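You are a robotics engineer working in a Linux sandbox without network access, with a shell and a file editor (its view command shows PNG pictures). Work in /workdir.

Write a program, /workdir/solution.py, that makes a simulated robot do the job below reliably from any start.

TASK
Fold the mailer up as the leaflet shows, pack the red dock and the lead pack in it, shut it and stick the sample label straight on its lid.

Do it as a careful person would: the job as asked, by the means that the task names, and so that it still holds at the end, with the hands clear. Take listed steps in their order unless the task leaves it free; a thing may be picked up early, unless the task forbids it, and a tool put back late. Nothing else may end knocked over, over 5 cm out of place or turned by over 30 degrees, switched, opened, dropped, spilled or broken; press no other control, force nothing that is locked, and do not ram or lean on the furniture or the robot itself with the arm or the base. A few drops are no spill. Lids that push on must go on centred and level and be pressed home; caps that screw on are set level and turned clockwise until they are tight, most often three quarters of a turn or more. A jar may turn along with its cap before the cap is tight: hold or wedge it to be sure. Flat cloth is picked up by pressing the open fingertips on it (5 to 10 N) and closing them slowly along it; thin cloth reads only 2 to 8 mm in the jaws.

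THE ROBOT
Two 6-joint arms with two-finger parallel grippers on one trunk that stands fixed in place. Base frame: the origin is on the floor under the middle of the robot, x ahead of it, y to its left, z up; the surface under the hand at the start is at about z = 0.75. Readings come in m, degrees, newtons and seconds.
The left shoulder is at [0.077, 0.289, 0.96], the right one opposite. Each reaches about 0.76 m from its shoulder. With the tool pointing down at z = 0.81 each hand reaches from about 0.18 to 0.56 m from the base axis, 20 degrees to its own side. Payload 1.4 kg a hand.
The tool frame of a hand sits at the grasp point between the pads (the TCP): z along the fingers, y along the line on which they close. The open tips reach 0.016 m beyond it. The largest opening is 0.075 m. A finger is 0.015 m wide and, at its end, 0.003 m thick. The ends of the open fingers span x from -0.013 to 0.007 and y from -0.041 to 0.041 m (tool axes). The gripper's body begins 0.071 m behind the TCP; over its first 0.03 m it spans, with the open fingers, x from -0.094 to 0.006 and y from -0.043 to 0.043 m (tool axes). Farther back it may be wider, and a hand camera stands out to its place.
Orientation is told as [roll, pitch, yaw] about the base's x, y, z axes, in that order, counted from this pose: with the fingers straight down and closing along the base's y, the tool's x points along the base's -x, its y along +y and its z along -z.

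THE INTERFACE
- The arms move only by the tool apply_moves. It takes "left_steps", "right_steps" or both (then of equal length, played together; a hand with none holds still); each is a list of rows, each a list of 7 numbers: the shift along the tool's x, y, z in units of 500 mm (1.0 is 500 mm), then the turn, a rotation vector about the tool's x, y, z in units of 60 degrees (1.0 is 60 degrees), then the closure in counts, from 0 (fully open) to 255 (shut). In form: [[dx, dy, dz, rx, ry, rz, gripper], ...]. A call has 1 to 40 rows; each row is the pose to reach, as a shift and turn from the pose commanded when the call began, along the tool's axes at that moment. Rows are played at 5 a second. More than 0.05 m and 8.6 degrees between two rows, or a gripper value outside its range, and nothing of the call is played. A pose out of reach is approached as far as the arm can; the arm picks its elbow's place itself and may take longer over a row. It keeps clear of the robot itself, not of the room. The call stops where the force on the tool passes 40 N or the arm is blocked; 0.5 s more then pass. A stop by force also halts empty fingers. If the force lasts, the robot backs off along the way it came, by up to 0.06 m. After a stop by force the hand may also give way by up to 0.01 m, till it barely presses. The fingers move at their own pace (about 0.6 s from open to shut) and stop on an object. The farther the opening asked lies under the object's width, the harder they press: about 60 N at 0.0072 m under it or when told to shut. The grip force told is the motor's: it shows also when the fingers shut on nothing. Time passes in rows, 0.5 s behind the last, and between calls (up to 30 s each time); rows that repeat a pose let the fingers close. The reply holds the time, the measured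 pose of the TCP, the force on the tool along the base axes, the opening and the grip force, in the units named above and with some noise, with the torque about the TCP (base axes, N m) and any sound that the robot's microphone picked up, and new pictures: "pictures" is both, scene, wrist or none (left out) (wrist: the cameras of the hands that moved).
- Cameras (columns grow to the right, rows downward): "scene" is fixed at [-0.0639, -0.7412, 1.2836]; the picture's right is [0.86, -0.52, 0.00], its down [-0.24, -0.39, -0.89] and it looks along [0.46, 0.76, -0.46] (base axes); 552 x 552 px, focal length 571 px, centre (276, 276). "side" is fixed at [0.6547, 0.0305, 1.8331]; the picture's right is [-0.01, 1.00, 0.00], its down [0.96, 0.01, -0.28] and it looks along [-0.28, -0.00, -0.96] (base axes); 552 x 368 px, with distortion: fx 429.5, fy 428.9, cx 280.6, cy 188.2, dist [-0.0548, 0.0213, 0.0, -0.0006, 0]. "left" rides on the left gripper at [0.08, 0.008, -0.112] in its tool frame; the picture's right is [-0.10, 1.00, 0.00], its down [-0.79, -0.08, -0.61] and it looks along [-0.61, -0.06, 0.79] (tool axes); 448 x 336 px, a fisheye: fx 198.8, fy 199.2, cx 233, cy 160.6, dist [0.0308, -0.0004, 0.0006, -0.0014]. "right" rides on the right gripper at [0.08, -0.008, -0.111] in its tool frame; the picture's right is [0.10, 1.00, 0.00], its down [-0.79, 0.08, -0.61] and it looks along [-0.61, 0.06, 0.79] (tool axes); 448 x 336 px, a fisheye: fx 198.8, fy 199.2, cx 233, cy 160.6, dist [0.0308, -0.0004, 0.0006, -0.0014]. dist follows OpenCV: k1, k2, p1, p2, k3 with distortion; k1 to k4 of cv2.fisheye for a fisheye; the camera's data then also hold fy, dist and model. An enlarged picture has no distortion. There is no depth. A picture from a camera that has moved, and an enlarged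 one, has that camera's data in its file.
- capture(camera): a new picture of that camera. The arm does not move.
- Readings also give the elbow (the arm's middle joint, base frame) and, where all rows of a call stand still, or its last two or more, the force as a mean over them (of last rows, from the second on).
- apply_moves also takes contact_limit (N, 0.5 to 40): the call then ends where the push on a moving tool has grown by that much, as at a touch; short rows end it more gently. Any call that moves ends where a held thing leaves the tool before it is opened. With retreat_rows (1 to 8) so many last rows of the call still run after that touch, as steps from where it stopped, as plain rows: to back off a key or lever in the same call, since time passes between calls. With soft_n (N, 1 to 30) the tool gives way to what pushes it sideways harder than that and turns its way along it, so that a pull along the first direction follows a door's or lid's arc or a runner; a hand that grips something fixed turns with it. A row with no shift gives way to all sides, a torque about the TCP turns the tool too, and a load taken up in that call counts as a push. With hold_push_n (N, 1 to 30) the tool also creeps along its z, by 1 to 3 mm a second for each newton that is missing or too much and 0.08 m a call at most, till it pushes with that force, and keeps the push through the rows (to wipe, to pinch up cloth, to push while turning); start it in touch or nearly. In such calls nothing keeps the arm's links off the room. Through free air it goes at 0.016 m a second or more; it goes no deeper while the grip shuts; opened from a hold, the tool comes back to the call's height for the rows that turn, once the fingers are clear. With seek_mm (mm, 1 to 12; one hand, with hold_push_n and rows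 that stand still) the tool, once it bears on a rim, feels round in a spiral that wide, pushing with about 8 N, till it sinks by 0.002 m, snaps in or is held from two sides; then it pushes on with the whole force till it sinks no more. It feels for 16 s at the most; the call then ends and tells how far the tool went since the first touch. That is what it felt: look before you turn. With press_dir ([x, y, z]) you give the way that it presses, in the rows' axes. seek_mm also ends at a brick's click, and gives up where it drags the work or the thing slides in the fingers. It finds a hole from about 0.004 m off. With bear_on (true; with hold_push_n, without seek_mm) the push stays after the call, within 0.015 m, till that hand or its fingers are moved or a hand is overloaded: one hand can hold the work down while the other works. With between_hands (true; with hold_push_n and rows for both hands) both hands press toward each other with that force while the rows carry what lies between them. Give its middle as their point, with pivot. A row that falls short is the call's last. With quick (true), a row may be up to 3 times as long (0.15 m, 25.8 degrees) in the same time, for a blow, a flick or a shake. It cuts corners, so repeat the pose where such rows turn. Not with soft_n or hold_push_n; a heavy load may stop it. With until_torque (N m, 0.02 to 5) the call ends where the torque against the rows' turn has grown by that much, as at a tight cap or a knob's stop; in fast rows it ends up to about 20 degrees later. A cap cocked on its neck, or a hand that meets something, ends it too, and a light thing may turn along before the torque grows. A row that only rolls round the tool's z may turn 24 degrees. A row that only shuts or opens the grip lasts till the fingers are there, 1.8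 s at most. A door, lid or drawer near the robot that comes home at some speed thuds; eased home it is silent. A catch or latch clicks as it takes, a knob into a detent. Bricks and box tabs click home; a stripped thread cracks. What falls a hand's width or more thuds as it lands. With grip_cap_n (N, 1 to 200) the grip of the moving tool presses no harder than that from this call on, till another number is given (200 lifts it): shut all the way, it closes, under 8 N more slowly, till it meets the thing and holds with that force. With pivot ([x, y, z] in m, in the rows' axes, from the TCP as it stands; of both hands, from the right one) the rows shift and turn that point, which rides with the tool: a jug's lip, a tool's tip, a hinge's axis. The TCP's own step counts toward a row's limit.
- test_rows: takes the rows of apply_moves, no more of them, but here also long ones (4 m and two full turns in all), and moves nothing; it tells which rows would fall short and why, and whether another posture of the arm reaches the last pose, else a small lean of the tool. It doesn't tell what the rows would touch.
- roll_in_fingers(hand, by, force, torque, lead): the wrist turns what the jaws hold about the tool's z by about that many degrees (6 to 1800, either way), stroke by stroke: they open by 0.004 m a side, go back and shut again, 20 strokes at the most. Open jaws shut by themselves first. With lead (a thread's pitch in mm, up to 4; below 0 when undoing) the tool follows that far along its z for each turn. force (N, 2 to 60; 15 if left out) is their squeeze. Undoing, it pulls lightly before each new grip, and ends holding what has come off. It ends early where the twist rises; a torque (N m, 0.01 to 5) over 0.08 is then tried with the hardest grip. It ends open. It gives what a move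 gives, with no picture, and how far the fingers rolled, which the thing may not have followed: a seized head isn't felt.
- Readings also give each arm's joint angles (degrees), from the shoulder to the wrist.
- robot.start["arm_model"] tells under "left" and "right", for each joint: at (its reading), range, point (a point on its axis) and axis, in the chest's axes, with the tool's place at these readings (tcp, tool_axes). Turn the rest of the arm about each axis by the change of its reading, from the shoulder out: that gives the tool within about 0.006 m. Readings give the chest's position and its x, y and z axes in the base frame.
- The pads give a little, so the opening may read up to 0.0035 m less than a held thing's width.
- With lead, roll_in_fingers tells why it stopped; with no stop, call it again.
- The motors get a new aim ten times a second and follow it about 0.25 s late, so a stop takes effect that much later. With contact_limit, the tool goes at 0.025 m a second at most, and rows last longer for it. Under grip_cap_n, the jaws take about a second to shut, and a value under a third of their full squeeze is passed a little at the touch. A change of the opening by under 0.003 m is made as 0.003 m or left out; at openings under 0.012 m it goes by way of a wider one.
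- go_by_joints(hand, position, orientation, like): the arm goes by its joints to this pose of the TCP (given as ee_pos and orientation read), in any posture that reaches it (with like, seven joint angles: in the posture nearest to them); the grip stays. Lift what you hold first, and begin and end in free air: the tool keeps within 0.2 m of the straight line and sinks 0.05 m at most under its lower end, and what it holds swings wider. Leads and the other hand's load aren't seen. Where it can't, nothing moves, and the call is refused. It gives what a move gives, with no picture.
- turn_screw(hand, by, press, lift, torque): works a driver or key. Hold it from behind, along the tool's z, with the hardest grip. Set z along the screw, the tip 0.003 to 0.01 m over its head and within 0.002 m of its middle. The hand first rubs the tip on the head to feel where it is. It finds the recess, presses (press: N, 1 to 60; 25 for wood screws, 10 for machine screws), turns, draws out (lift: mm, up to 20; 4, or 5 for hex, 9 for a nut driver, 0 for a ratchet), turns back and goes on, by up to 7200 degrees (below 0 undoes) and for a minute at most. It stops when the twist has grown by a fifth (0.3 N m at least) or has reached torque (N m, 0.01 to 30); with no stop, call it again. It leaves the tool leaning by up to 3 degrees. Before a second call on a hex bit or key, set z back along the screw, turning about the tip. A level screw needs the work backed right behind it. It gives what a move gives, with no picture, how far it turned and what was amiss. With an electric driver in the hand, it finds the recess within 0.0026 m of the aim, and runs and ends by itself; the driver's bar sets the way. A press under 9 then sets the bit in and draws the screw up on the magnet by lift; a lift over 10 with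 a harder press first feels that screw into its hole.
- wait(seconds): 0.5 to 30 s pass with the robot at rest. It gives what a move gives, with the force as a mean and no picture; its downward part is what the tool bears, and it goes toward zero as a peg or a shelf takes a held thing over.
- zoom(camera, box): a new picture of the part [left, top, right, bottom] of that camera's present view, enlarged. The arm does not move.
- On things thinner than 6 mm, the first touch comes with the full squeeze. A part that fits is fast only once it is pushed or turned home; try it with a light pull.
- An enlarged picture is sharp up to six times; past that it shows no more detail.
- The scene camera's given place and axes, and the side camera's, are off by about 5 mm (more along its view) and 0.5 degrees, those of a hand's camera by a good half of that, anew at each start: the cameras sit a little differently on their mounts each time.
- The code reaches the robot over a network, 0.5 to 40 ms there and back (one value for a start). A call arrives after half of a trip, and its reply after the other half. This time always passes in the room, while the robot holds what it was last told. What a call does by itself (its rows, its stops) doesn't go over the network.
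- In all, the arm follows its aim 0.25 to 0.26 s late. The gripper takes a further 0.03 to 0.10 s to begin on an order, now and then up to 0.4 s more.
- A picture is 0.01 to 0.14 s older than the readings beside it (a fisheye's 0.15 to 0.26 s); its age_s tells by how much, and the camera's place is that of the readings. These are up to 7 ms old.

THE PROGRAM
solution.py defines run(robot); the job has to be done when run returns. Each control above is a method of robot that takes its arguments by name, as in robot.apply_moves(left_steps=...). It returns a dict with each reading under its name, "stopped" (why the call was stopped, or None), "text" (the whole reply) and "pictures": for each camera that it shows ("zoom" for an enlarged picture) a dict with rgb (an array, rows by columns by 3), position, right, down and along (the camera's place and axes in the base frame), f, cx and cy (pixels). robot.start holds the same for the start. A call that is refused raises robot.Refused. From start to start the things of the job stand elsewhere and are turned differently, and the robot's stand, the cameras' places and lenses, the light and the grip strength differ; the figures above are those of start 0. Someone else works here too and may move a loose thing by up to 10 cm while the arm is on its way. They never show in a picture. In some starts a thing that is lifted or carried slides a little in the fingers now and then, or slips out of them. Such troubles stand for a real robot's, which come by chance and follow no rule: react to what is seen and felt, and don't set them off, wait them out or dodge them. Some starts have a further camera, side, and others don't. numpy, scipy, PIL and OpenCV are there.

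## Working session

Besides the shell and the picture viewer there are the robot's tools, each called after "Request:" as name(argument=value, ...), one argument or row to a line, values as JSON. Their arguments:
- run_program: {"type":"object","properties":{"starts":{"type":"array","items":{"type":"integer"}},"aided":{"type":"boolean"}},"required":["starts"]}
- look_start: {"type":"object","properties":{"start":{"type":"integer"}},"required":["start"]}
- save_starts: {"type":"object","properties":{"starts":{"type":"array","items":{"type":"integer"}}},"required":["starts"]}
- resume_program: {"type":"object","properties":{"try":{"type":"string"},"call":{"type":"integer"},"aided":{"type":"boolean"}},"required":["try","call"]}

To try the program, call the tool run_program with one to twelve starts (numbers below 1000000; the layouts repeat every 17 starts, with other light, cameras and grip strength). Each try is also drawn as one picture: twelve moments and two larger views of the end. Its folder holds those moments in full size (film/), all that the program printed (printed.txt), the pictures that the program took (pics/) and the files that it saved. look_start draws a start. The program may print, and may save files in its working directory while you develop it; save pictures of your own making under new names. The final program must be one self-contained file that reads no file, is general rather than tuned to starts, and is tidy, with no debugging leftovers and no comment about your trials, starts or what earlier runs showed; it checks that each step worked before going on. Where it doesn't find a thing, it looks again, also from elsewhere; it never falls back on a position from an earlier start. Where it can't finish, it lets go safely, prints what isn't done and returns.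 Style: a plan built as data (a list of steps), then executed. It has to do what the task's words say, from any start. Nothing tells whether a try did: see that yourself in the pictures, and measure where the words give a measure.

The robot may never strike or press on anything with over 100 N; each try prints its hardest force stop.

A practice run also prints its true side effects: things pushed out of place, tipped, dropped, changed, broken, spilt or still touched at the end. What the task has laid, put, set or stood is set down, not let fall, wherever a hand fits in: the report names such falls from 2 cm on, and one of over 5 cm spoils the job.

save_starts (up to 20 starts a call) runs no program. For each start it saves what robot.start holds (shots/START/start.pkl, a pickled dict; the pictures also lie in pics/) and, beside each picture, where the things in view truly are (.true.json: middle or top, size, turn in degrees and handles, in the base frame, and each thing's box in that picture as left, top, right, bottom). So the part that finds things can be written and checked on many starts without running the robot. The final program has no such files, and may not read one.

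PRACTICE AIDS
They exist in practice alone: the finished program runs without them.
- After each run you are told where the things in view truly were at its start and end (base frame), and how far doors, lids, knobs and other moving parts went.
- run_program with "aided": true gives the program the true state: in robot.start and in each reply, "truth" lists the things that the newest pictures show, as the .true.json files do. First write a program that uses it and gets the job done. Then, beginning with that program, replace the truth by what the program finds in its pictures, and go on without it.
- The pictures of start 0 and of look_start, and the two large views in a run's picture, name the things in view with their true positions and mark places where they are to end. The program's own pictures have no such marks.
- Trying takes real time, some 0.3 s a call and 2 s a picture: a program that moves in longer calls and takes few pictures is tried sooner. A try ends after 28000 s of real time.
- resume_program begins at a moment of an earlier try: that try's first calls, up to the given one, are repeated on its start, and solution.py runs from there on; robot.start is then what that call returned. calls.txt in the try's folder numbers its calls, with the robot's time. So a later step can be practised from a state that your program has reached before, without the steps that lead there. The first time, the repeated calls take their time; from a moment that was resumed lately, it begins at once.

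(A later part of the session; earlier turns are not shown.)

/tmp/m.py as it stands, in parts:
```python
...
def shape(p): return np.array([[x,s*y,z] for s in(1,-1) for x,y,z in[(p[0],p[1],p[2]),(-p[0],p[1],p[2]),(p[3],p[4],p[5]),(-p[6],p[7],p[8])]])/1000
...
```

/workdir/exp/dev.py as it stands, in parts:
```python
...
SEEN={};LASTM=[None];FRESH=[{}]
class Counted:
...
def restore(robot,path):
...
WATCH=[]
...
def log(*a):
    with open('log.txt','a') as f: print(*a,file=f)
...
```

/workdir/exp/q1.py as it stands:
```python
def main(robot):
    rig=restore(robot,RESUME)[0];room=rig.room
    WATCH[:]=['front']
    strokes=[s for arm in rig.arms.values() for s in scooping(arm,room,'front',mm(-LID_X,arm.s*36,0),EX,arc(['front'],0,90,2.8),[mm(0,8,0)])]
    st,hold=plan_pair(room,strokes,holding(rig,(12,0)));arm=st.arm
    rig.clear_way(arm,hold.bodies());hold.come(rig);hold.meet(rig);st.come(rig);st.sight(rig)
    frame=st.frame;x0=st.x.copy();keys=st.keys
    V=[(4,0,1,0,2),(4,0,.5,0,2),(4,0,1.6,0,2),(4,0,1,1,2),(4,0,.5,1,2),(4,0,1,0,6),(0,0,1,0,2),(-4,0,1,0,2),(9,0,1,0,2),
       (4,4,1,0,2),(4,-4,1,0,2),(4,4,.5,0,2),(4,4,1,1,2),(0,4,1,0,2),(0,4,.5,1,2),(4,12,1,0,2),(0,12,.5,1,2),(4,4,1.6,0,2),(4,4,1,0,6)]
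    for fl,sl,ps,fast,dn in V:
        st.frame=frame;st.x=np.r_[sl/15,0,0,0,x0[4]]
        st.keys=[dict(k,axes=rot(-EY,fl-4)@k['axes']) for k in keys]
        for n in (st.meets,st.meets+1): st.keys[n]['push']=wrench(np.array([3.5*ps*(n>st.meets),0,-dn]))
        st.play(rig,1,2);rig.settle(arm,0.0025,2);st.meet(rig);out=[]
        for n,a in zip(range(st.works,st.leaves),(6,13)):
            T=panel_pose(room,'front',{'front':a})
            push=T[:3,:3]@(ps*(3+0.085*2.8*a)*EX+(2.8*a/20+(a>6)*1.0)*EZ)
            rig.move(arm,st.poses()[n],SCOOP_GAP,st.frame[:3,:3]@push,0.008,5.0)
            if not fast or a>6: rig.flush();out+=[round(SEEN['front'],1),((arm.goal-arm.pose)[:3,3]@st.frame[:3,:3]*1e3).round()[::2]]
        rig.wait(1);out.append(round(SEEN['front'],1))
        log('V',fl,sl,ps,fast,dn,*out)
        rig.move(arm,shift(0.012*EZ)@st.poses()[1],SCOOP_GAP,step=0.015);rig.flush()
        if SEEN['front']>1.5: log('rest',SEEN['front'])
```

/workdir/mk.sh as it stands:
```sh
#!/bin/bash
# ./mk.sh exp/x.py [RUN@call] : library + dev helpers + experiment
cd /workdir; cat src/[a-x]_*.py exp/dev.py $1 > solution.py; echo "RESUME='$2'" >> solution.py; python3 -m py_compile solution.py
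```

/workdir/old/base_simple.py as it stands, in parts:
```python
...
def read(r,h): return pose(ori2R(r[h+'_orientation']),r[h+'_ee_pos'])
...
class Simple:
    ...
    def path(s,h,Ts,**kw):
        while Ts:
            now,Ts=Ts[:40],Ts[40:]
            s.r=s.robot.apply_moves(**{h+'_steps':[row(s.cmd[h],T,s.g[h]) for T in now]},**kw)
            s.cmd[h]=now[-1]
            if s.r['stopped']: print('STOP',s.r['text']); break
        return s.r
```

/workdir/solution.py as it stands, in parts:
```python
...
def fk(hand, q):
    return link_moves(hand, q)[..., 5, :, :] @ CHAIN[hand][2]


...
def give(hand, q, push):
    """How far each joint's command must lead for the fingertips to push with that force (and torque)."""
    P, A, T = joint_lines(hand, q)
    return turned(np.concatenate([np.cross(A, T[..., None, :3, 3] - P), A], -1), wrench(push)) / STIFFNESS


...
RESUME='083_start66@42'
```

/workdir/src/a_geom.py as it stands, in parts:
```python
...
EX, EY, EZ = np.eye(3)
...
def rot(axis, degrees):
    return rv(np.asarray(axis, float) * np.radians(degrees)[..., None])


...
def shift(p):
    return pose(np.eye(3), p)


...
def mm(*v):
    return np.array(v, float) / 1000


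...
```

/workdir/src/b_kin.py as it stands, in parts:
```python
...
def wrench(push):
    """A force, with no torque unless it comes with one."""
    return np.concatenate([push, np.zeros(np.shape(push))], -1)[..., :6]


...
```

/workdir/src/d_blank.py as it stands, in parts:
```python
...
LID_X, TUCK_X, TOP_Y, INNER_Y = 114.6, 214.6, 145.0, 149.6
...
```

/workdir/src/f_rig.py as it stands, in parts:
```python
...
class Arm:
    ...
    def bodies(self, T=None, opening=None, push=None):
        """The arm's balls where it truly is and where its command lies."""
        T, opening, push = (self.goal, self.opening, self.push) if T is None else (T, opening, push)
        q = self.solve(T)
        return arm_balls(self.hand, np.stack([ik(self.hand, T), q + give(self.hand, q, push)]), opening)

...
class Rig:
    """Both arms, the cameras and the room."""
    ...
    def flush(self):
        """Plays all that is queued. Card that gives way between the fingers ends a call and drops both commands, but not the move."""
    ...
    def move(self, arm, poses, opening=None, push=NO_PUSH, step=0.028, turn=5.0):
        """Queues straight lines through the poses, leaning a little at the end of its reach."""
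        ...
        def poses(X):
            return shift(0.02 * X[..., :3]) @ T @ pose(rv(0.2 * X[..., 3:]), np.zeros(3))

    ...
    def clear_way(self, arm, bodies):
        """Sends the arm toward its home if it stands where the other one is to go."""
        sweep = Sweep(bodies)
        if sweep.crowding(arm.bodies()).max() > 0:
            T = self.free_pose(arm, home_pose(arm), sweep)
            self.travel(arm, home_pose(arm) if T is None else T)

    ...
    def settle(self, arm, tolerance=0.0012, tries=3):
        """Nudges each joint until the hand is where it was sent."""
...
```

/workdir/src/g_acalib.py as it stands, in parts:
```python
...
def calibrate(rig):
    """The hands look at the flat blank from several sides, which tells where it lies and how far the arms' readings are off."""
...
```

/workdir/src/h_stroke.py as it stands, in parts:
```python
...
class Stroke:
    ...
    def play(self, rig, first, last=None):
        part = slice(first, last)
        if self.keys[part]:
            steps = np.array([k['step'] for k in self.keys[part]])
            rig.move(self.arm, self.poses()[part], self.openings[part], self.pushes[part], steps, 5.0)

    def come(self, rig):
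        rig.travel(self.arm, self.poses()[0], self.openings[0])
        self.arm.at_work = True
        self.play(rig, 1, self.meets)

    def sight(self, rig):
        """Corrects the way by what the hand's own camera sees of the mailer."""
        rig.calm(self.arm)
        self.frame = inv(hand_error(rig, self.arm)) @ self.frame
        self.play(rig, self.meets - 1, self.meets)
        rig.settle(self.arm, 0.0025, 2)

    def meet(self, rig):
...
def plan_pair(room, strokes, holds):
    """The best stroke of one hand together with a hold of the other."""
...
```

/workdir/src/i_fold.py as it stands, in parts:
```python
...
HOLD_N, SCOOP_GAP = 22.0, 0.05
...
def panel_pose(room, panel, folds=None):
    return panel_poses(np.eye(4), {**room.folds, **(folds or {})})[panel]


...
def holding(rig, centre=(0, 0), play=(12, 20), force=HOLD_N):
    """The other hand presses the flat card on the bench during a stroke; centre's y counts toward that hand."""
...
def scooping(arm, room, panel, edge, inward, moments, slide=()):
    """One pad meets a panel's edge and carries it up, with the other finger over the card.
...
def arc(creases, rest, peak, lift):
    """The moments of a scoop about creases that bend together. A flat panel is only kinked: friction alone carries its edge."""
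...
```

Request:
resume_program(
  try="083_start66",
  call=42,
  aided=true,
)

```text
start 66: the program ran to its end; ended at 219 s after 160 calls; force stops 0; side effects: sample box is still touched; picture: runs/084_start66/film.png
truly, at the start (base frame, m): mailer middle [0.344, 0.068, 0.751], turned -74.0 degrees; red dock middle [0.565, -0.26, 0.778], turned 112.0 degrees; mailer inside top [0.347, 0.069, 0.752], turned -74.0 degrees; lead pack middle [0.477, -0.291, 0.764], turned 106.0 degrees; sample label middle [0.384, 0.352, 0.825], turned -101.0 degrees; mailer left outer wall middle [0.312, 0.177, 0.751], turned to -0.0 degrees (shut 90.0, open 0.0); mailer left front ear middle [0.238, 0.143, 0.751], turned to -0.0 degrees (shut 90.0, open 0.0); mailer left wall top middle [0.303, 0.21, 0.751], turned to -0.0 degrees (shut 90.0, open 0.0); mailer left inner wall middle [0.294, 0.242, 0.751], turned to -0.0 degrees (shut 90.0, open 0.0); mailer left back ear middle [0.394, 0.187, 0.751], turned to 0.0 degrees (shut 90.0, open 0.0); mailer front wall middle [0.264, 0.045, 0.751], turned to 0.0 degrees (shut 90.0, open 0.0); mailer back wall middle [0.423, 0.091, 0.751], turned to -0.0 degrees (shut 90.0, open 0.0); mailer left lid wing middle [0.476, 0.206, 0.751], turned to 0.0 degrees (shut 90.0, open 0.0); mailer right front ear middle [0.293, -0.051, 0.751], turned to -0.0 degrees (shut 90.0, open 0.0); label feeder middle [0.426, 0.344, 0.787], turned -101.0 degrees; mailer right outer wall middle [0.375, -0.041, 0.751], turned to -0.0 degrees (shut 90.0, open 0.0)
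truly, at the end (base frame, m): mailer middle [0.343, 0.067, 0.751], turned -74.0 degrees; red dock middle [0.565, -0.26, 0.778], turned 112.0 degrees; mailer inside top [0.347, 0.069, 0.752], turned -74.0 degrees; lead pack middle [0.477, -0.291, 0.764], turned 106.0 degrees; sample label middle [0.384, 0.352, 0.825], turned -101.0 degrees; mailer front wall middle [0.264, 0.045, 0.751], turned to 0.6 degrees (shut 90.0, open 0.0); mailer back wall middle [0.423, 0.09, 0.751], turned to 0.0 degrees (shut 90.0, open 0.0); mailer right front ear middle [0.293, -0.052, 0.751], turned to 0.0 degrees (shut 90.0, open 0.0); mailer left outer wall middle [0.312, 0.176, 0.751], turned to 0.0 degrees (shut 90.0, open 0.0); mailer left back ear middle [0.393, 0.187, 0.751], turned to 0.0 degrees (shut 90.0, open 0.0); mailer right outer wall middle [0.374, -0.041, 0.751], turned to 0.0 degrees (shut 90.0, open 0.0); mailer right back ear middle [0.449, -0.007, 0.751], turned to 0.0 degrees (shut 90.0, open 0.0); mailer left front ear middle [0.237, 0.142, 0.751], turned to 0.0 degrees (shut 90.0, open 0.0); mailer left wall top middle [0.303, 0.209, 0.751], turned to -0.0 degrees (shut 90.0, open 0.0); mailer lid middle [0.502, 0.113, 0.751], turned to -0.0 degrees (shut 90.0, open 0.0); mailer right wall top middle [0.384, -0.074, 0.751], turned to -0.0 degrees (shut 90.0, open 0.0)
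truly, parts that move: mailer left outer wall turns from 90 (shut) to 0 (open) degrees: -0 at the start, -0 to -0 on the way, 0 at the end; mailer left front ear turns from 90 (shut) to 0 (open) degrees: -0 at the start, -0 to -0 on the way, 0 at the end; mailer left wall top turns from 90 (shut) to 0 (open) degrees: -0 at the start, -0 to -0 on the way, -0 at the end; mailer left inner wall turns from 90 (shut) to 0 (open) degrees: -0 at the start, -0 to -0 on the way, -0 at the end; mailer left back ear turns from 90 (shut) to 0 (open) degrees: 0 at the start, 0 to 0 on the way, 0 at the end; mailer front wall turns from 90 (shut) to 0 (open) degrees: 0 at the start, 0 to 1.4 on the way, 0.6 at the end; mailer back wall turns from 90 (shut) to 0 (open) degrees: -0 at the start, -0 to -0 on the way, 0 at the end; mailer left lid wing turns from 90 (shut) to 0 (open) degrees: 0 at the start, 0 to 0 on the way, 0 at the end
```

```bash
cd /workdir && grep -v feel runs/084*/log.txt | cut -c1-120
```

```text
   plan right 0 0.28 [ 0.3  0.2  0.8 -0.6 -0.8] 0.22 [-0.8  1.9 -0.1  0.   0.2]
   near 0.51 [-1.5  0.7 -2.5] [-0.4  0.3 -0.1]
V 4 0 1 0 2 0.0 [-2.  6.] 0.3 [-11.   5.] 0.3
V 4 0 0.5 0 2 0.0 [-1.  6.] 0.0 [-20.  -9.] 0.0
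V 4 0 1.6 0 2 -0.0 [-1.  6.] 0.0 [-1. 14.] 0.0
V 4 0 1 1 2 0.0 [-0. 13.] 0.0
V 4 0 0.5 1 2 0.0 [-23. -10.] 0.0
V 4 0 1 0 6 0.0 [-2.  5.] 0.0 [-1. 12.] 0.0
V 0 0 1 0 2 0.0 [-28.  -5.] 0.0 [-39.  -7.] 0.0
V -4 0 1 0 2 0.0 [-30.  -3.] 0.0 [-44.  -5.] 0.0
V 9 0 1 0 2 0.0 [-1.  6.] 0.0 [ 0. 12.] 0.0
V 4 4 1 0 2 0.0 [-1.  6.] 0.0 [-1. 12.] 0.8
V 4 -4 1 0 2 0.0 [-2.  7.] 1.4 [-6.  7.] 1.2
V 4 4 0.5 0 2 0.0 [-4.  2.] 0.0 [-20.  -7.] 0.0
V 4 4 1 1 2 0.0 [-3. 10.] 0.0
V 0 4 1 0 2 0.0 [-28.  -5.] 0.0 [-41.  -8.] 0.0
V 0 4 0.5 1 2 0.0 [-28.  -8.] 0.0
V 4 12 1 0 2 0.0 [-1.  6.] 0.3 [-39. -16.] 0.3
V 0 12 0.5 1 2 0.0 [-26. -10.] 0.0
V 4 4 1.6 0 2 0.0 [-1.  6.] 0.0 [-1. 13.] 0.0
V 4 4 1 0 6 0.0 [-1.  5.] 0.6 [-25.  -6.] 0.6
```

```bash
cd /workdir && cat exp/lib.py | head -30; cat > /tmp/j.py <<'E'
import sys,pickle;sys.path.insert(0,'/workdir')
from solution import *
A=pickle.load(open('/workdir/runs/%s/auto.pkl'%sys.argv[1],'rb'));h=sys.argv[2]
for n in sorted(A):
    if int(sys.argv[3])<=n<=int(sys.argv[4]):
        a=pickle.loads(A[n])[1][h];d=np.degrees
        print(n,d(a['q']).round(1),'cmd-q',d(a['command']-a['q']).round(1),'give',d(give(h,a['aim'],a['push'])).round(1),a['lean'].round(),a['force'].round(),((fk(h,a['command'])-fk(h,a['q']))[:3,3]*1e3).round())
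E
python3 /tmp/j.py 084_start66 right 44 68
```

```text
import glob,pickle,json,os,time,sys
for _f in sorted(glob.glob('/workdir/src/[a-x]_*.py')): exec(compile(open(_f).read(),_f,'exec'))
exec(open('/workdir/exp/dev.py').read())
def shot(i):
    s=pickle.load(open(f'/workdir/shots/{i}/start.pkl','rb'));T={}
    for f in glob.glob(f'/workdir/shots/{i}/pics/*.true.json'):
        for t in json.load(open(f))['things']: T[t['name']]=t
    return s,T
def load_dump(f):
    d=pickle.load(open(f,'rb'));views=[]
    for v in d['views']:
        V=View.__new__(View);V.__dict__=dict(v);V.smooth=cv2.GaussianBlur(V.rgb.astype(np.float32),(0,0),0.6);views.append(V)
    room=Room();room.__dict__.update(d['room']);return d,views,room
def overlay(V,M,folds,col=(0,255,0),k=2,im=None):
    im=cv2.resize(V.rgb,None,fx=k,fy=k,interpolation=cv2.INTER_CUBIC) if im is None else im
    for n,T in panel_poses(M,folds).items():
        o=PANELS[n][3];P=resample(np.r_[o,o[:1]],[6]*len(o));uv=(V.project(apply(T,P))+.5)*k-.5
        cv2.polylines(im,[np.int32(np.clip(uv,-3000,3000)*8)],True,col,1,cv2.LINE_AA,3)
    return im
def tile(ims,cols,name='a',h=None):
    h=h or ims[0].shape[0];ims=[cv2.resize(i,(i.shape[1]*h//i.shape[0],h),interpolation=cv2.INTER_AREA) for i in ims]
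    rows=[np.hstack(ims[k:k+cols]) for k in range(0,len(ims),cols)];w=max(r.shape[1] for r in rows)
    save('/workdir/v/'+name,np.vstack([np.pad(r,((0,0),(0,w-r.shape[1]),(0,0))) for r in rows]))
def pic(f):
    d=json.load(open(f[:-4]+'.json'));d['rgb']=cv2.imread(f)[...,::-1];return View(d)
def cal_clues(run,side=False):
    A=pickle.load(open('/workdir/runs/%s/auto.pkl'%run,'rb'));last=min(n for n in A if pickle.loads(A[n])[4]['M'] is not None)
    class R: start=shot(3)[0];Refused=Exception
    end,_=restore(R,'%s@%d'%(run,last));out=[]
    for f in sorted(glob.glob('/workdir/runs/%s/pics/*.png'%run)):
45 [ 60.7  34.6 108.2  30.9  87.4 -46.8] cmd-q [-0.5 -1.3  0.4 -0.4  0.8 -0.8] give [0. 0. 0. 0. 0. 0.] [-1. -1.  1. -1.  1. -1.] [ 2.  3. -2.] [7. 0. 7.]
46 [ 60.5  34.6 108.1  30.9  87.6 -47. ] cmd-q [-0.4 -1.7  0.5 -0.4  0.6 -0.9] give [0. 0. 0. 0. 0. 0.] [-1. -1.  1. -1.  1. -1.] [ 1.  1. -0.] [6. 1. 9.]
47 [ 60.5  34.1 108.1  30.9  87.8 -47.2] cmd-q [-0.3 -1.6  0.5 -0.4  0.5 -0.7] give [0. 0. 0. 0. 0. 0.] [-1. -1.  1. -1.  1. -1.] [ 1.  3. -1.] [5. 1. 8.]
48 [ 62.4  36.4 104.2  35.2  90.6 -46. ] cmd-q [ 0.2  1.6 -0.9  1.5  1.1  0.9] give [0. 0. 0. 0. 0. 0.] [ 1.  1. -1.  1.  1.  1.] [-1. -2.  1.] [-2. -7. -6.]
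49 [ 62.4  37.3 103.9  37.   91.5 -45.2] cmd-q [ 0.2  1.5 -0.9  0.6  0.7  0.5] give [0. 0. 0. 0. 0. 0.] [ 1.  1. -1.  1.  1.  1.] [-1. -2.  0.] [-0. -2. -5.]
50 [ 62.4  37.2 103.4  36.8  90.8 -45.1] cmd-q [ 0.2 -0.4 -0.4 -1.2 -0.5  0.4] give [0. 0. 0. 0. 0. 0.] [ 1. -1. -1. -1. -1.  1.] [-1. -2. -0.] [ 2. 10.  3.]
51 [ 62.1  38.4 104.3  34.9  90.7 -45.8] cmd-q [-0.1  1.2  0.9 -1.2 -0.4 -0.6] give [ 0.   0.5  0.3 -0.2 -0.4  0. ] [-0.  1.  1. -1. -0. -1.] [-1.  0.  3.] [ -2.  -4. -10.]
52 [ 61.1  38.9 103.1  35.1  90.5 -46.4] cmd-q [-1.   1.4 -1.6 -3.2  2.1 -1.8] give [-0.6  0.1 -0.5 -3.9  2.1 -0.9] [-1.  1. -1.  1. -1. -1.] [-6. -4.  2.] [22. 11. -2.]
53 [ 61.1  38.7 103.1  35.2  90.5 -46.5] cmd-q [-0.3 -2.3 -0.5 -3.1  3.4 -1. ] give [-0.8 -0.6 -1.  -4.6  3.4 -1.2] [ 0. -1.  1.  1. -1.  0.] [-3.  1. -3.] [24. 16. 19.]
54 [ 60.8  37.7 102.5  34.8  92.1 -47.2] cmd-q [-0.7 -2.6 -2.3 -3.3  3.4 -1.3] give [-1.1 -1.  -1.5 -6.7  5.1 -1.7] [-0. -1. -1.  1. -1. -0.] [-1.  0. -3.] [33. 26. 29.]
55 [ 60.1  35.7 100.8  32.   94.9 -48.3] cmd-q [ 0.  -0.6 -0.5 -0.5  0.6 -0.2] give [-1.1 -1.  -1.5 -6.7  5.1 -1.7] [-0. -1. -1.  1. -1. -0.] [-0.  0. -0.] [6. 6. 7.]
56 [ 62.3  35.6 103.8  37.9  91.4 -45.9] cmd-q [ 0.6 -1.4  0.9  0.5 -0.7  1.1] give [0. 0. 0. 0. 0. 0.] [ 1. -1.  1.  1. -0.  1.] [ 2.  2. -2.] [-7. -1.  5.]
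57 [ 62.   36.8 103.9  36.5  90.6 -45.9] cmd-q [ 0.1  1.2  0.6 -1.2 -0.4  0.7] give [0. 0. 0. 0. 0. 0.] [ 0.  1.  1. -1. -1.  1.] [1. 0. 2.] [ -4.  -2. -10.]
58 [ 62.3  38.2 104.5  34.5  90.9 -45.6] cmd-q [ 0.1  1.4  0.6 -0.8  0.4  0.5] give [ 0.   0.5  0.3 -0.2 -0.4  0. ] [ 0.  1.  1. -1.  1.  1.] [-0. -1.  2.] [ -3.  -6. -10.]
59 [ 61.3  39.3 102.5  35.7  90.8 -46.2] cmd-q [-0.8  1.1 -0.6 -1.9  1.5 -1.6] give [-0.3  0.3 -0.1 -2.1  0.9 -0.4] [-1.  1. -1.  1.  1. -1.] [-4. -3.  3.] [14.  3. -4.]
60 [ 61.5  39.1 102.5  35.9  90.9 -46.1] cmd-q [ 0.1 -2.6  0.5 -1.4  2.4 -0.3] give [-0.4 -0.4 -0.6 -2.3  1.8 -0.6] [ 1. -1.  1.  1.  1.  1.] [ 0.  2. -2.] [12.  7. 16.]
61 [ 61.1  36.1 101.5  35.3  93.6 -46.5] cmd-q [-0.2 -1.  -0.8 -0.5  0.9 -0.9] give [-0.6 -0.9 -1.  -3.5  3.  -1. ] [ 0. -1. -1.  1.  1.  0.] [-0.  0. -1.] [ 9.  7. 10.]
62 [ 61.1  36.1 101.5  35.1  93.9 -46.5] cmd-q [-0.2 -1.  -0.7 -0.4  0.6 -0.8] give [-0.6 -0.9 -1.  -3.5  3.  -1. ] [ 0. -1. -1.  1.  1.  0.] [-0.  0. -2.] [ 8.  7. 10.]
63 [ 62.7  35.8 103.9  38.   92.4 -45.4] cmd-q [ 0.3 -1.6  0.7  0.5 -0.6  0.7] give [0. 0. 0. 0. 0. 0.] [ 1. -1.  1.  1.  1.  1.] [ 2.  3. -1.] [-4. -0.  7.]
64 [ 61.8  36.8 104.   36.5  90.8 -45.6] cmd-q [-0.2  1.3  0.5 -1.1 -0.6 -0.9] give [0. 0. 0. 0. 0. 0.] [-1.  1.  1. -1. -1. -1.] [-0. -0.  1.] [ -1.  -2. -10.]
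65 [ 61.8  37.6 104.   35.9  90.5 -46.2] cmd-q [-0.2  0.8  0.5 -1.1 -0.3 -0.7] give [0. 0. 0. 0. 0. 0.] [-1.  1.  1. -1. -1. -1.] [-1. -1.  0.] [-0. -2. -7.]
66 [ 61.8  37.4 104.1  35.3  90.6 -46.3] cmd-q [-0.1 -1.3  0.5 -0.5 -0.4 -0.6] give [0. 0. 0. 0. 0. 0.] [-1. -1.  1. -1. -1. -1.] [ 1.  2. -2.] [2. 3. 6.]
67 [ 62.2  38.2 104.6  34.4  91.  -45.7] cmd-q [ 0.3  1.4  0.6 -0.7  0.3  0.6] give [ 0.   0.5  0.3 -0.2 -0.4  0. ] [ 1.  1.  1. -1.  1.  1.] [0. 0. 3.] [ -4.  -5. -10.]
68 [ 62.2  38.2 104.7  34.3  91.1 -45.7] cmd-q [ 0.3  1.5  0.5 -0.8  0.2  0.6] give [ 0.   0.5  0.3 -0.2 -0.4  0. ] [ 1.  1.  1. -1.  1.  1.] [0. 1. 3.] [ -4.  -5. -11.]
```

```bash
cd /workdir && python3 /tmp/j.py 084_start66 right 69 73;  python3 /tmp/j.py 084_start66 right 113 123
```

```text
69 [ 61.4  39.2 102.9  35.2  91.5 -46.1] cmd-q [-1.6  0.8 -1.8 -5.5  3.7 -2.7] give [-0.9 -0.1 -0.9 -6.1  3.7 -1.4] [-1.  1. -1.  1.  1. -1.] [-10.  -4.   2.] [37. 18.  3.]
70 [ 61.4  39.  102.9  35.2  91.6 -46.1] cmd-q [-1.4 -2.8 -1.2 -5.9  5.2 -2.5] give [-1.2 -0.8 -1.5 -7.4  5.2 -1.8] [-0. -1.  0.  1.  1. -0.] [-7.  1. -3.] [45. 25. 27.]
71 [ 61.2  39.  102.8  35.2  91.6 -46.2] cmd-q [-2.1 -4.  -3.3 -7.5  7.4 -3.8] give [ -1.7  -1.2  -2.2 -10.5   7.5  -2.6] [-1. -1. -1.  1.  1. -1.] [-10.  -1.  -6.] [68. 39. 49.]
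72 [ 61.1  38.9 102.8  35.1  91.5 -46.2] cmd-q [-2.1 -4.  -3.3 -7.4  7.5 -3.8] give [ -1.7  -1.2  -2.2 -10.5   7.5  -2.6] [-1. -1. -1.  1.  1. -1.] [-11.  -1.  -6.] [68. 39. 49.]
73 [ 62.3  35.5 103.7  38.   92.2 -45.7] cmd-q [ 0.5 -1.2  0.9  0.5 -0.5  0.8] give [0. 0. 0. 0. 0. 0.] [ 1. -1.  1.  1.  1.  1.] [ 2.  2. -0.] [-6. -2.  4.]
113 [ 63.9  35.1 108.5  32.1  94.1 -44.6] cmd-q [ 0.5 -1.5  0.5 -1.9  1.5  1. ] give [0. 0. 0. 0. 0. 0.] [ 1. -1.  1. -1.  1.  1.] [ 3.  2. -1.] [5. 8. 8.]
114 [ 64.   34.5 108.6  29.9  95.7 -43.8] cmd-q [ 0.6 -1.5  0.5 -1.1  0.8  0.7] give [0. 0. 0. 0. 0. 0.] [ 1. -1.  1. -1.  1.  1.] [ 2.  1. -2.] [1. 7. 8.]
115 [ 64.3  34.5 108.6  30.4  95.1 -43.7] cmd-q [ 0.4 -1.5  0.4  0.4 -0.8  0.6] give [0. 0. 0. 0. 0. 0.] [ 1. -1.  1.  1. -1.  1.] [ 1.  2. -1.] [-5.  2.  6.]
116 [ 63.6  35.9 109.2  29.1  94.2 -44.3] cmd-q [-0.   1.3  0.4 -0.6 -0.7 -0.6] give [ 0.   0.5  0.3 -0.1 -0.5  0.1] [-1.  1.  1. -1. -1. -1.] [ 0. -0.  2.] [-4. -4. -9.]
117 [ 63.6  36.3 109.2  29.1  93.9 -44.5] cmd-q [ 0.   1.3  0.6 -1.  -0.4 -0.4] give [ 0.   0.5  0.3 -0.1 -0.5  0.1] [-1.  1.  1. -1. -1. -1.] [-0. -0.  2.] [ -3.  -4. -10.]
118 [ 63.6  36.3 109.2  29.1  93.9 -44.5] cmd-q [-0.   1.6  0.7 -1.4 -0.4 -0.4] give [ 0.   0.5  0.3 -0.1 -0.5  0.1] [-1.  1.  1. -1. -1. -1.] [-0.  0.  3.] [ -3.  -4. -12.]
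119 [ 62.7  36.8 108.   29.1  94.  -45.3] cmd-q [-0.7  1.5 -1.6 -3.   1.9 -1.5] give [-0.6  0.1 -0.5 -3.6  2.  -0.8] [-1.  1. -1.  1. -1. -1.] [-6. -4.  1.] [20. 12. -2.]
120 [ 62.7  36.7 107.9  29.3  94.1 -45.3] cmd-q [-0.5 -2.4 -0.3 -3.2  3.3 -1.3] give [-0.7 -0.5 -1.  -4.5  3.4 -1.2] [-0. -1.  1.  1. -1. -0.] [-2.  1. -3.] [24. 15. 20.]
121 [ 62.6  36.4 107.8  29.5  94.2 -45.4] cmd-q [-1.2 -3.5 -2.5 -4.   4.8 -2.3] give [-1.1 -1.  -1.5 -6.6  5.1 -1.7] [-1. -1. -1.  1. -1. -1.] [-6. -2. -7.] [43. 30. 39.]
122 [ 62.6  36.4 107.8  29.6  94.2 -45.4] cmd-q [-1.2 -3.5 -2.5 -4.1  4.8 -2.3] give [-1.1 -1.  -1.5 -6.6  5.1 -1.7] [-1. -1. -1.  1. -1. -1.] [-6. -1. -7.] [43. 30. 38.]
123 [ 64.2  33.  108.8  31.9  95.1 -44.4] cmd-q [ 0.4 -0.9  0.7  0.6 -0.6  1. ] give [0. 0. 0. 0. 0. 0.] [ 1. -1.  1.  1. -0.  1.] [ 1.  2. -1.] [-6. -2.  3.]
```

```bash
cd /workdir && ls runs/084_start66/pics | head -5; ls runs/083_start66/pics | head -12; rm -f v/a.png; python3 - <<'E'
import cv2,glob,numpy as np
a=cv2.imread(sorted(glob.glob('runs/084_start66/pics/*right.png'))[-1]);b=cv2.imread(sorted(glob.glob('runs/083_start66/pics/*scene.png'))[0])
cv2.imwrite('v/a.png',np.hstack([cv2.resize(a,(736,552)),cv2.resize(b,(b.shape[1]*552//b.shape[0],552))]))
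E
```

```text
053_right.json
053_right.png
000_left.json
000_left.png
000_right.json
000_right.png
000_scene.json
000_scene.png
000_side.json
000_side.png
002_scene.json
002_scene.png
003_side.json
003_side.png
```

View /workdir/v/a.png

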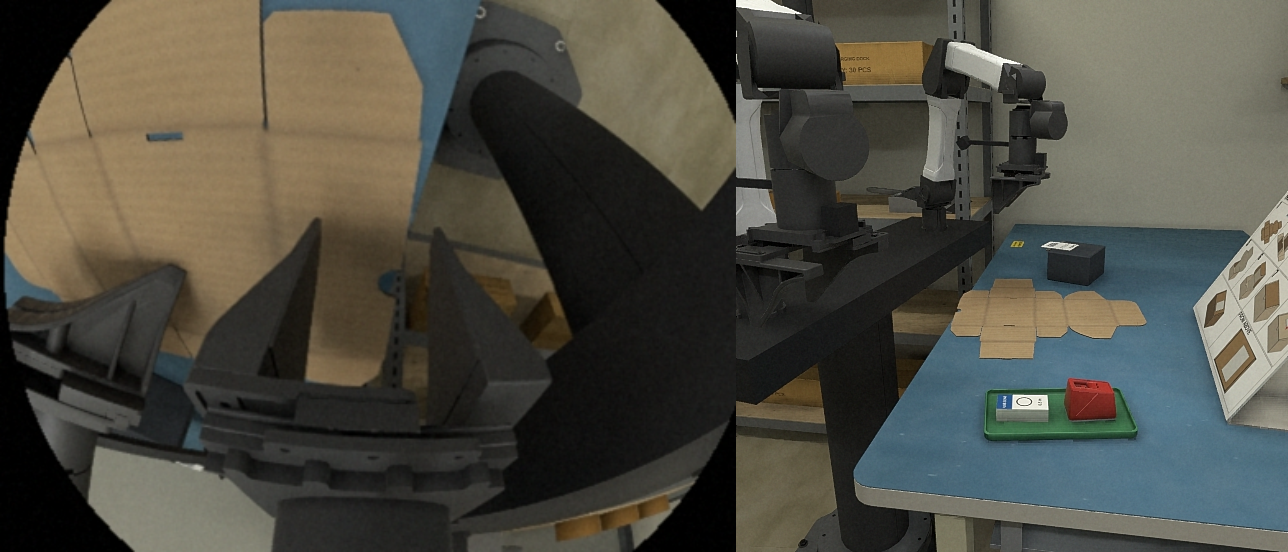

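```bash
cd /workdir && grep -n apply runs/083_start74/calls.txt | sed -n 8,14p | tr '\n' ' '; python3 - <<'E'
import re
s=open('exp/q1.py').read()
s=re.sub(r"V=\[.*?\]\n    for","V=[(4,0,1,0,2),(6,0,1,0,2),(8,0,1,0,2),(11,0,1,0,2),(4,0,.6,0,2),(7,0,.6,0,2),(4,0,1.5,0,2),(7,0,1.5,0,2),(4,0,1,1,2),(7,0,1,1,2),(4,0,1,0,6),(7,0,1,0,6),(6,6,1,0,2),(6,-6,1,0,2),(6,15,1,0,2),(6,-15,1,0,2),(4,0,1,0,2),(6,0,1,0,2)]\n    for",s,flags=re.S)
s=s.replace("""        if SEEN['front']>1.5: log('rest',SEEN['front'])""","""        if SEEN['front']>0.5: log('rest',SEEN['front'])""")
open('exp/q1.py','w').write(s)
E
./mk.sh exp/q1.py 083_start74@38; cat src/e_room.py
```

```text
17:17 23.7 s apply_moves 19:19 27.1 s apply_moves 22:22 30.0 s apply_moves 25:25 33.1 s apply_moves 27:27 36.4 s apply_moves 29:29 39.4 s apply_moves 31:31 42.5 s apply_moves # ---------------------------------------------------------------- room for the arms
def slab(outline, low, high):
    """The bounding planes of a convex outline that is thick from low to high."""
    corners = cv2.convexHull(np.float32(outline)[:, :2] * 1000)
    corners = cv2.approxPolyDP(corners, 1.5, True)[:, 0] / 1000
    sides = np.insert(ConvexHull(corners).equations, 2, 0, 1)
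    return np.r_[np.resize(sides, (8, 4)), [[0, 0, 1, -high], [0, 0, -1, low]]]


def block(T, length, width, low, high):
    return slab(np.array([[1, 1], [1, -1], [-1, -1], [-1, 1]]) * [length / 2, width / 2], low, high) @ inv(T)


PANEL_SLABS = np.array([slab(outline, 0, CARD) for _, _, _, outline in PANELS.values()])
BODY = {'trunk': block(shift(0.055 * EX), 0.2, 0.81, 0.0, 0.925),
        **{hand + ' shoulder': block(shift([0.06, 0.3 * s, 0]), 0.11, 0.1, 0.9, 1.03) for hand, s in SIDE.items()}}
BENCH_CORNER, BENCH_CELL = np.array([0.0, -0.8, TABLE_Z]), 0.008
WANTED = np.clip(0.15 * FROM_TIP, 0.002, 0.015)


def slab_distances(slabs, points):
    d = np.float32(slabs.swapaxes(0, 1).reshape(-1, 4)) @ np.float32(np.insert(points.reshape(-1, 3), 3, 1, 1).T)
    d = d.reshape(10, len(slabs), *points.shape[:-1])
    side, face = d[:8].max(0), d[8:].max(0)
    return np.hypot(np.maximum(side, 0), np.maximum(face, 0)) + np.minimum(np.maximum(side, face), 0)


class Room:
    """The mailer as it was last seen, and what else stands on the bench."""

    def __init__(self):
        self.M, self.folds, self.worked, self.tried = None, {}, {}, Counter()
        self.places, self.things, self.bench, self.unseen = {}, {}, None, BODY['trunk']
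        self.clicked, self.packed, self.carried, self.wing_arm = set(), set(), 0, None
        self.placed, self.label, self.pressed = set(), None, False

    def free_bench(self, points):
        return map_coordinates(self.bench, np.moveaxis((points - BENCH_CORNER) / BENCH_CELL, -1, 0)[:2], order=1, mode='nearest')

    def crowding(self, balls, folds=None, touching=(), reach=0.03, moves=None):
        """For each arm in a batch: 0 with room to spare, 1 where it touches something, more where it cuts into it.

        The last bit of the fingers may touch what is named in touching. moves shifts the mailer, for each arm anew."""
        names, slabs, near = ['bench', 'unseen', *BODY, *self.things], [], balls[:, :-4]
        d = [near[None, ..., 2] - TABLE_Z - CARD, slab_distances(np.array([self.unseen, *BODY.values(), *self.things.values()]), near)]
        if self.M is not None:
            for k, (name, T) in enumerate(panel_poses(self.M, {**self.folds, **(folds or {})}).items()):
                if T[2, 2] < 0.999 or abs(T[2, 3] - TABLE_Z) > 0.002:
                    names.append(name)
                    slabs.append(PANEL_SLABS[k] @ inv(T))
        if slabs:
            d.append(slab_distances(np.array(slabs), near if moves is None else apply(inv(moves), near)))
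        d = np.concatenate(d) - RADII[:-4]
        for k, name in enumerate(names):
            if name in touching:
                d[k][:, FROM_TIP[:-4] < (0.015 if name == 'bench' else reach)] = 1
        return np.maximum(1 - d.min(0) / WANTED[:-4], 0).max(1)


class Sweep:
    """The space that an arm takes up, as a grid of distances."""
    CELL, FAR = 0.008, 0.075

    def __init__(self, balls):
        balls = np.c_[balls.reshape(-1, 3), np.resize(RADII, balls.size // 3)]
        balls = balls[np.unique(np.round(balls / [0.004, 0.004, 0.004, 0.001]), axis=0, return_index=True)[1]]
        self.corner = balls[:, :3].min(0) - 0.135
        self.grid = np.full(np.ceil((balls[:, :3].max(0) + 0.135 - self.corner) / self.CELL).astype(int), self.FAR, np.float32)
        for *centre, radius in balls:
            at, n = (centre - self.corner) / self.CELL, (radius + self.FAR) / self.CELL
            window = tuple(slice(int(c - n) + 1, int(c + n) + 1) for c in at)
            x, y, z = (np.float32((np.arange(w.start, w.stop) - c) * self.CELL) ** 2 for w, c in zip(window, at))
            np.minimum(self.grid[window], np.sqrt(x[:, None, None] + y[:, None] + z) - np.float32(radius), out=self.grid[window])

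    def crowding(self, balls):
        d = map_coordinates(self.grid, np.moveaxis((balls - self.corner) / self.CELL, -1, 0), order=1, cval=self.FAR)
        return np.maximum(1 - ((d - RADII).min(-1) - 0.006) / 0.02, 0)


def near_trunk(balls):
    """0 for a hand that is well clear of the trunk, 1 where the robot would refuse the command."""
    hand = slice(len(RADII) - sum(map(len, LINKS.values())))
    return np.maximum(1.6 - (slab_distances(BODY['trunk'][None], balls[:, hand])[0] - RADII[hand]).min(1) / 0.018, 0)


def strain(q):
    """0 for joints well inside their range, 1 at a stop."""
    return np.maximum(1 - joint_margin(q) / 12, 0)
```

```bash
cd /workdir && grep apply runs/083_start74/calls.txt | sed -n 15,19p | tr '\n' ' '; grep apply runs/083_start69/calls.txt | sed -n 15,20p | tr '\n' ' '; grep -A9 '## raise the front' runs/083_start69/log.txt | head -36 | cut -c1-100
```

```text
34 46.3 s apply_moves 39 49.3 s apply_moves 44 67.4 s apply_moves 46 68.3 s apply_moves 47 69.0 s apply_moves 33 47.5 s apply_moves 38 50.6 s apply_moves 43 65.5 s apply_moves 45 66.4 s apply_moves 46 68.0 s apply_moves 47 69.1 s apply_moves ## raise the front wall
   plan left 0 0.34 [-0.   0.  -0.1 -0.1  0.2] 0.1 [ 0.3  0.8 -0.1 -0.3 -0.4]
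   near 0.63 [-1.3 -1.5  2.1] [ 0.7 -0.9  0.3]
    feel [-0.4]
    feel [2.  0.6]
     4 @48 [-0. -0.  3.] [0.] 3 [6] 3/0 w 50 50
     5 @49 [-42.  -3. -13.] [0.8] 0 [13] 0/0 w 50 50
TROUBLE the left hand lost its way
== @57 t81 q0.58/1  M 478 21 -57
## raise the front wall
   plan left 0 0.25 [-0.   0.   0.   0.1  0. ] 0.01 [ 0.5  0.6 -0.2 -0.1 -0.1]
   near 0.61 [-1.8 -1.1  1.3] [ 0.9 -1.3  0.4]
    feel [-1.3]
    feel [-0.]
    feel [2.3 0.3]
     4 @64 [-0.  0.  1.] [0.] 4 [6] 4/0 w 51 50
     5 @65 [-40.  -0. -13.] [0.4] 1 [13] 1/0 w 51 50
TROUBLE the left hand lost its way
== @73 t104 q0.57/1  M 478 21 -57
## raise the front wall
   plan left 0 0.18 [-0.1 -0.2  0.1  0.   0.2] 0.0 [ 0.5  0.5 -0.2  0.2  0.1]
   near 0.57 [-1.8 -0.2  1.4] [ 0.6 -1.   0.2]
    feel [-1.1]
    feel [-0.]
    feel [ 2.3 -0.4]
     4 @80 [-0. -0.  2.] [0.] 4 [6] 4/0 w 51 50
     5 @81 [-0. -0.  7.] [0.4] 7 [13] 7/0 w 51 50
     6 @82 [-1.  0.  4.] [1.8] 16 [20] 16/0 w 52 50
     7 @83 [-2.  0.  2.] [2.4] 25 [27] 25/0 w 52 50
--
## raise the front wall
   plan left 0 0.0 [-0.1 -0.1 -0.3 -0.2  0.3] 0.0 [ 0.9  0.4  0.3  0.5 -0.7]
   near 0.55 [-1.8 -1.7  3.9] [ 0.2 -0.2  0.4]
    feel [1.4]
    feel [2.5 0.4]
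     4 @95 [-0.  0.  1.] [0.] 12 [14] 12/0 w 51 50
```

```bash
cd /workdir && ./mk.sh exp/q1.py 083_start74@39,083_start69@38
```

```text
(no output)
```

Request:
resume_program(
  try="083_start74",
  call=39,
  aided=true,
)

```text
start 74: the program ran to its end; ended at 209 s after 145 calls; force stops 0; side effects: sample box is still touched; picture: runs/085_start74/film.png
truly, at the start (base frame, m): mailer middle [0.363, 0.039, 0.751], turned -59.0 degrees; red dock middle [0.366, -0.193, 0.778], turned -153.0 degrees; mailer inside top [0.366, 0.041, 0.752], turned -59.0 degrees; lead pack middle [0.404, -0.278, 0.764], turned -159.0 degrees; sample label middle [0.334, 0.44, 0.825], turned -112.0 degrees; mailer left outer wall middle [0.304, 0.136, 0.751], turned to -0.0 degrees (shut 90.0, open 0.0); mailer left wall top middle [0.287, 0.166, 0.751], turned to -0.0 degrees (shut 90.0, open 0.0); mailer left inner wall middle [0.27, 0.195, 0.751], turned to -0.0 degrees (shut 90.0, open 0.0); mailer left back ear middle [0.38, 0.168, 0.751], turned to 0.0 degrees (shut 90.0, open 0.0); mailer left front ear middle [0.241, 0.084, 0.751], turned to -0.0 degrees (shut 90.0, open 0.0); mailer back wall middle [0.434, 0.082, 0.751], turned to -0.0 degrees (shut 90.0, open 0.0); mailer front wall middle [0.292, -0.003, 0.751], turned to 0.0 degrees (shut 90.0, open 0.0); mailer left lid wing middle [0.455, 0.207, 0.751], turned to 0.0 degrees (shut 90.0, open 0.0); mailer right front ear middle [0.345, -0.089, 0.751], turned to -0.0 degrees (shut 90.0, open 0.0); mailer lid middle [0.504, 0.124, 0.751], turned to -0.0 degrees (shut 90.0, open 0.0); sample tray middle [0.384, -0.235, 0.756], turned -156.0 degrees
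truly, at the end (base frame, m): mailer middle [0.363, 0.039, 0.751], turned -59.0 degrees; red dock middle [0.366, -0.193, 0.778], turned -153.0 degrees; mailer inside top [0.366, 0.041, 0.752], turned -59.0 degrees; lead pack middle [0.404, -0.278, 0.764], turned -159.0 degrees; sample label middle [0.334, 0.44, 0.825], turned -112.0 degrees; mailer front wall middle [0.292, -0.003, 0.751], turned to 0.9 degrees (shut 90.0, open 0.0); mailer back wall middle [0.434, 0.082, 0.751], turned to 0.0 degrees (shut 90.0, open 0.0); mailer right front ear middle [0.345, -0.089, 0.751], turned to 0.0 degrees (shut 90.0, open 0.0); mailer left outer wall middle [0.305, 0.136, 0.751], turned to 0.0 degrees (shut 90.0, open 0.0); mailer left back ear middle [0.381, 0.168, 0.751], turned to 0.0 degrees (shut 90.0, open 0.0); mailer right outer wall middle [0.421, -0.058, 0.751], turned to 0.0 degrees (shut 90.0, open 0.0); mailer right back ear middle [0.485, -0.005, 0.751], turned to 0.0 degrees (shut 90.0, open 0.0); mailer left front ear middle [0.241, 0.084, 0.751], turned to 0.0 degrees (shut 90.0, open 0.0); mailer left wall top middle [0.287, 0.165, 0.751], turned to -0.0 degrees (shut 90.0, open 0.0); mailer lid middle [0.504, 0.124, 0.751], turned to -0.0 degrees (shut 90.0, open 0.0); mailer right wall top middle [0.439, -0.087, 0.751], turned to -0.0 degrees (shut 90.0, open 0.0)
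truly, parts that move: mailer left outer wall turns from 90 (shut) to 0 (open) degrees: -0 at the start, -0 to -0 on the way, 0 at the end; mailer left wall top turns from 90 (shut) to 0 (open) degrees: -0 at the start, -0 to -0 on the way, -0 at the end; mailer left inner wall turns from 90 (shut) to 0 (open) degrees: -0 at the start, -0 to -0 on the way, -0 at the end; mailer left back ear turns from 90 (shut) to 0 (open) degrees: 0 at the start, 0 to 0 on the way, 0 at the end; mailer left front ear turns from 90 (shut) to 0 (open) degrees: -0 at the start, -0 to -0 on the way, 0 at the end; mailer back wall turns from 90 (shut) to 0 (open) degrees: -0 at the start, -0 to -0 on the way, 0 at the end; mailer front wall turns from 90 (shut) to 0 (open) degrees: 0 at the start, 0 to 10 on the way, 0.9 at the end; mailer left lid wing turns from 90 (shut) to 0 (open) degrees: 0 at the start, 0 to 0 on the way, 0 at the end
```

```bash
cd /workdir && grep -v feel runs/085*/log.txt | cut -c1-120
```

```text
   plan right 0 0.09 [0. 0. 0. 0. 0.] 0.24 [-0.8  0.9 -0.1  0.3  0.1]
   near 0.59 [-1.2  0.8  0.4] [ 0.2  0.6 -0. ]
V 4 0 1 0 2 2.3 [-0.  3.] 9.6 [-1.  3.] 10.0
V 6 0 1 0 2 0.0 [-30. -11.] 0.0 [-56. -24.] 0.0
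V 8 0 1 0 2 2.1 [-1.  4.] 9.8 [-1.  3.] 10.0
V 11 0 1 0 2 0.0 [-29. -14.] 0.0 [-53. -29.] 0.0
V 4 0 0.6 0 2 0.0 [-17.  -5.] 0.0 [-37. -15.] 0.0
V 7 0 0.6 0 2 0.0 [-17.  -6.] 0.0 [-36. -16.] 0.0
V 4 0 1.5 0 2 1.5 [-1.  4.] 8.9 [-2.  3.] 9.0
V 7 0 1.5 0 2 1.9 [-1.  4.] 8.4 [-1.  4.] 9.0
V 4 0 1 1 2 0.6 [-54. -23.] 0.6
rest 0.6
V 7 0 1 1 2 0.9 [-57. -26.] 0.9
rest 0.9
V 4 0 1 0 6 -0.0 [-26.  -8.] 0.0 [-54. -20.] 0.0
V 7 0 1 0 6 0.9 [-20.  -7.] 0.9 [-53. -23.] 0.9
rest 0.9
V 6 6 1 0 2 0.9 [-23.  -6.] 0.9 [-54. -22.] 0.9
rest 0.9
V 6 -6 1 0 2 0.7 [-29. -11.] 0.7 [-53. -20.] 0.7
rest 0.7
V 6 15 1 0 2 0.7 [-28. -10.] 0.7 [-49. -21.] 0.7
rest 0.7
V 6 -15 1 0 2 0.5 [-19.  -4.] 0.5 [-53. -22.] 0.5
V 4 0 1 0 2 2.4 [-4.  3.] 8.8 [-4.  3.] 9.0
V 6 0 1 0 2 2.0 [-1.  3.] 0.9 [-55. -26.] 0.9
rest 0.9
```

```bash
cd /workdir && cat > exp/q1.py <<'E'
def main(robot):
    rig=restore(robot,RESUME)[0] if RESUME else Rig(Counted(robot));room=rig.room
    if not RESUME: calibrate(rig)
    WATCH[:]=['front']
    strokes=[s for arm in rig.arms.values() for s in scooping(arm,room,'front',mm(-LID_X,arm.s*36,0),EX,arc(['front'],0,90,2.8),[mm(0,8,0)])]
    st,hold=plan_pair(room,strokes,holding(rig,(12,0)));arm=st.arm
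    rig.clear_way(arm,hold.bodies());hold.come(rig);hold.meet(rig);st.come(rig);st.sight(rig)
    frame=st.frame;x0=st.x.copy();keys=st.keys;R={}
    V=[(3.5,4.4,6.1,8),(7,7,7,8),(7,7,7,2),(5,9,9,8),(5,9,9,2)]*4
    for v in V:
        st.frame=frame;st.x=np.r_[x0[0],0,0,0,x0[4]]
        st.keys=[dict(k,axes=rot(-EY,1.5)@k['axes']) for k in keys]
        st.keys[st.meets+1]['push']=wrench(np.array([v[0],0,-2]))
        st.play(rig,1,2);rig.settle(arm,0.0025,2);st.meet(rig);out=[]
        for n,a,p in zip(range(st.works,st.leaves),(6,12),v[1:]):
            T=panel_pose(room,'front',{'front':a})
            push=T[:3,:3]@(p*EX+(2.8*a/20+(a>6)*.7)*EZ)
            rig.move(arm,st.poses()[n],SCOOP_GAP,st.frame[:3,:3]@push,v[3]/1e3,5.0)
            rig.flush();out+=[round(SEEN['front'])]
        R.setdefault(v,[]).append('%d/%d'%tuple(out))
        rig.move(arm,shift(0.012*EZ)@st.poses()[1],SCOOP_GAP,step=0.015);rig.flush()
    for v in R: log('V',v,*R[v])
    log('rest',SEEN['front'])
E
./mk.sh exp/q1.py
```

```text
(no output)
```

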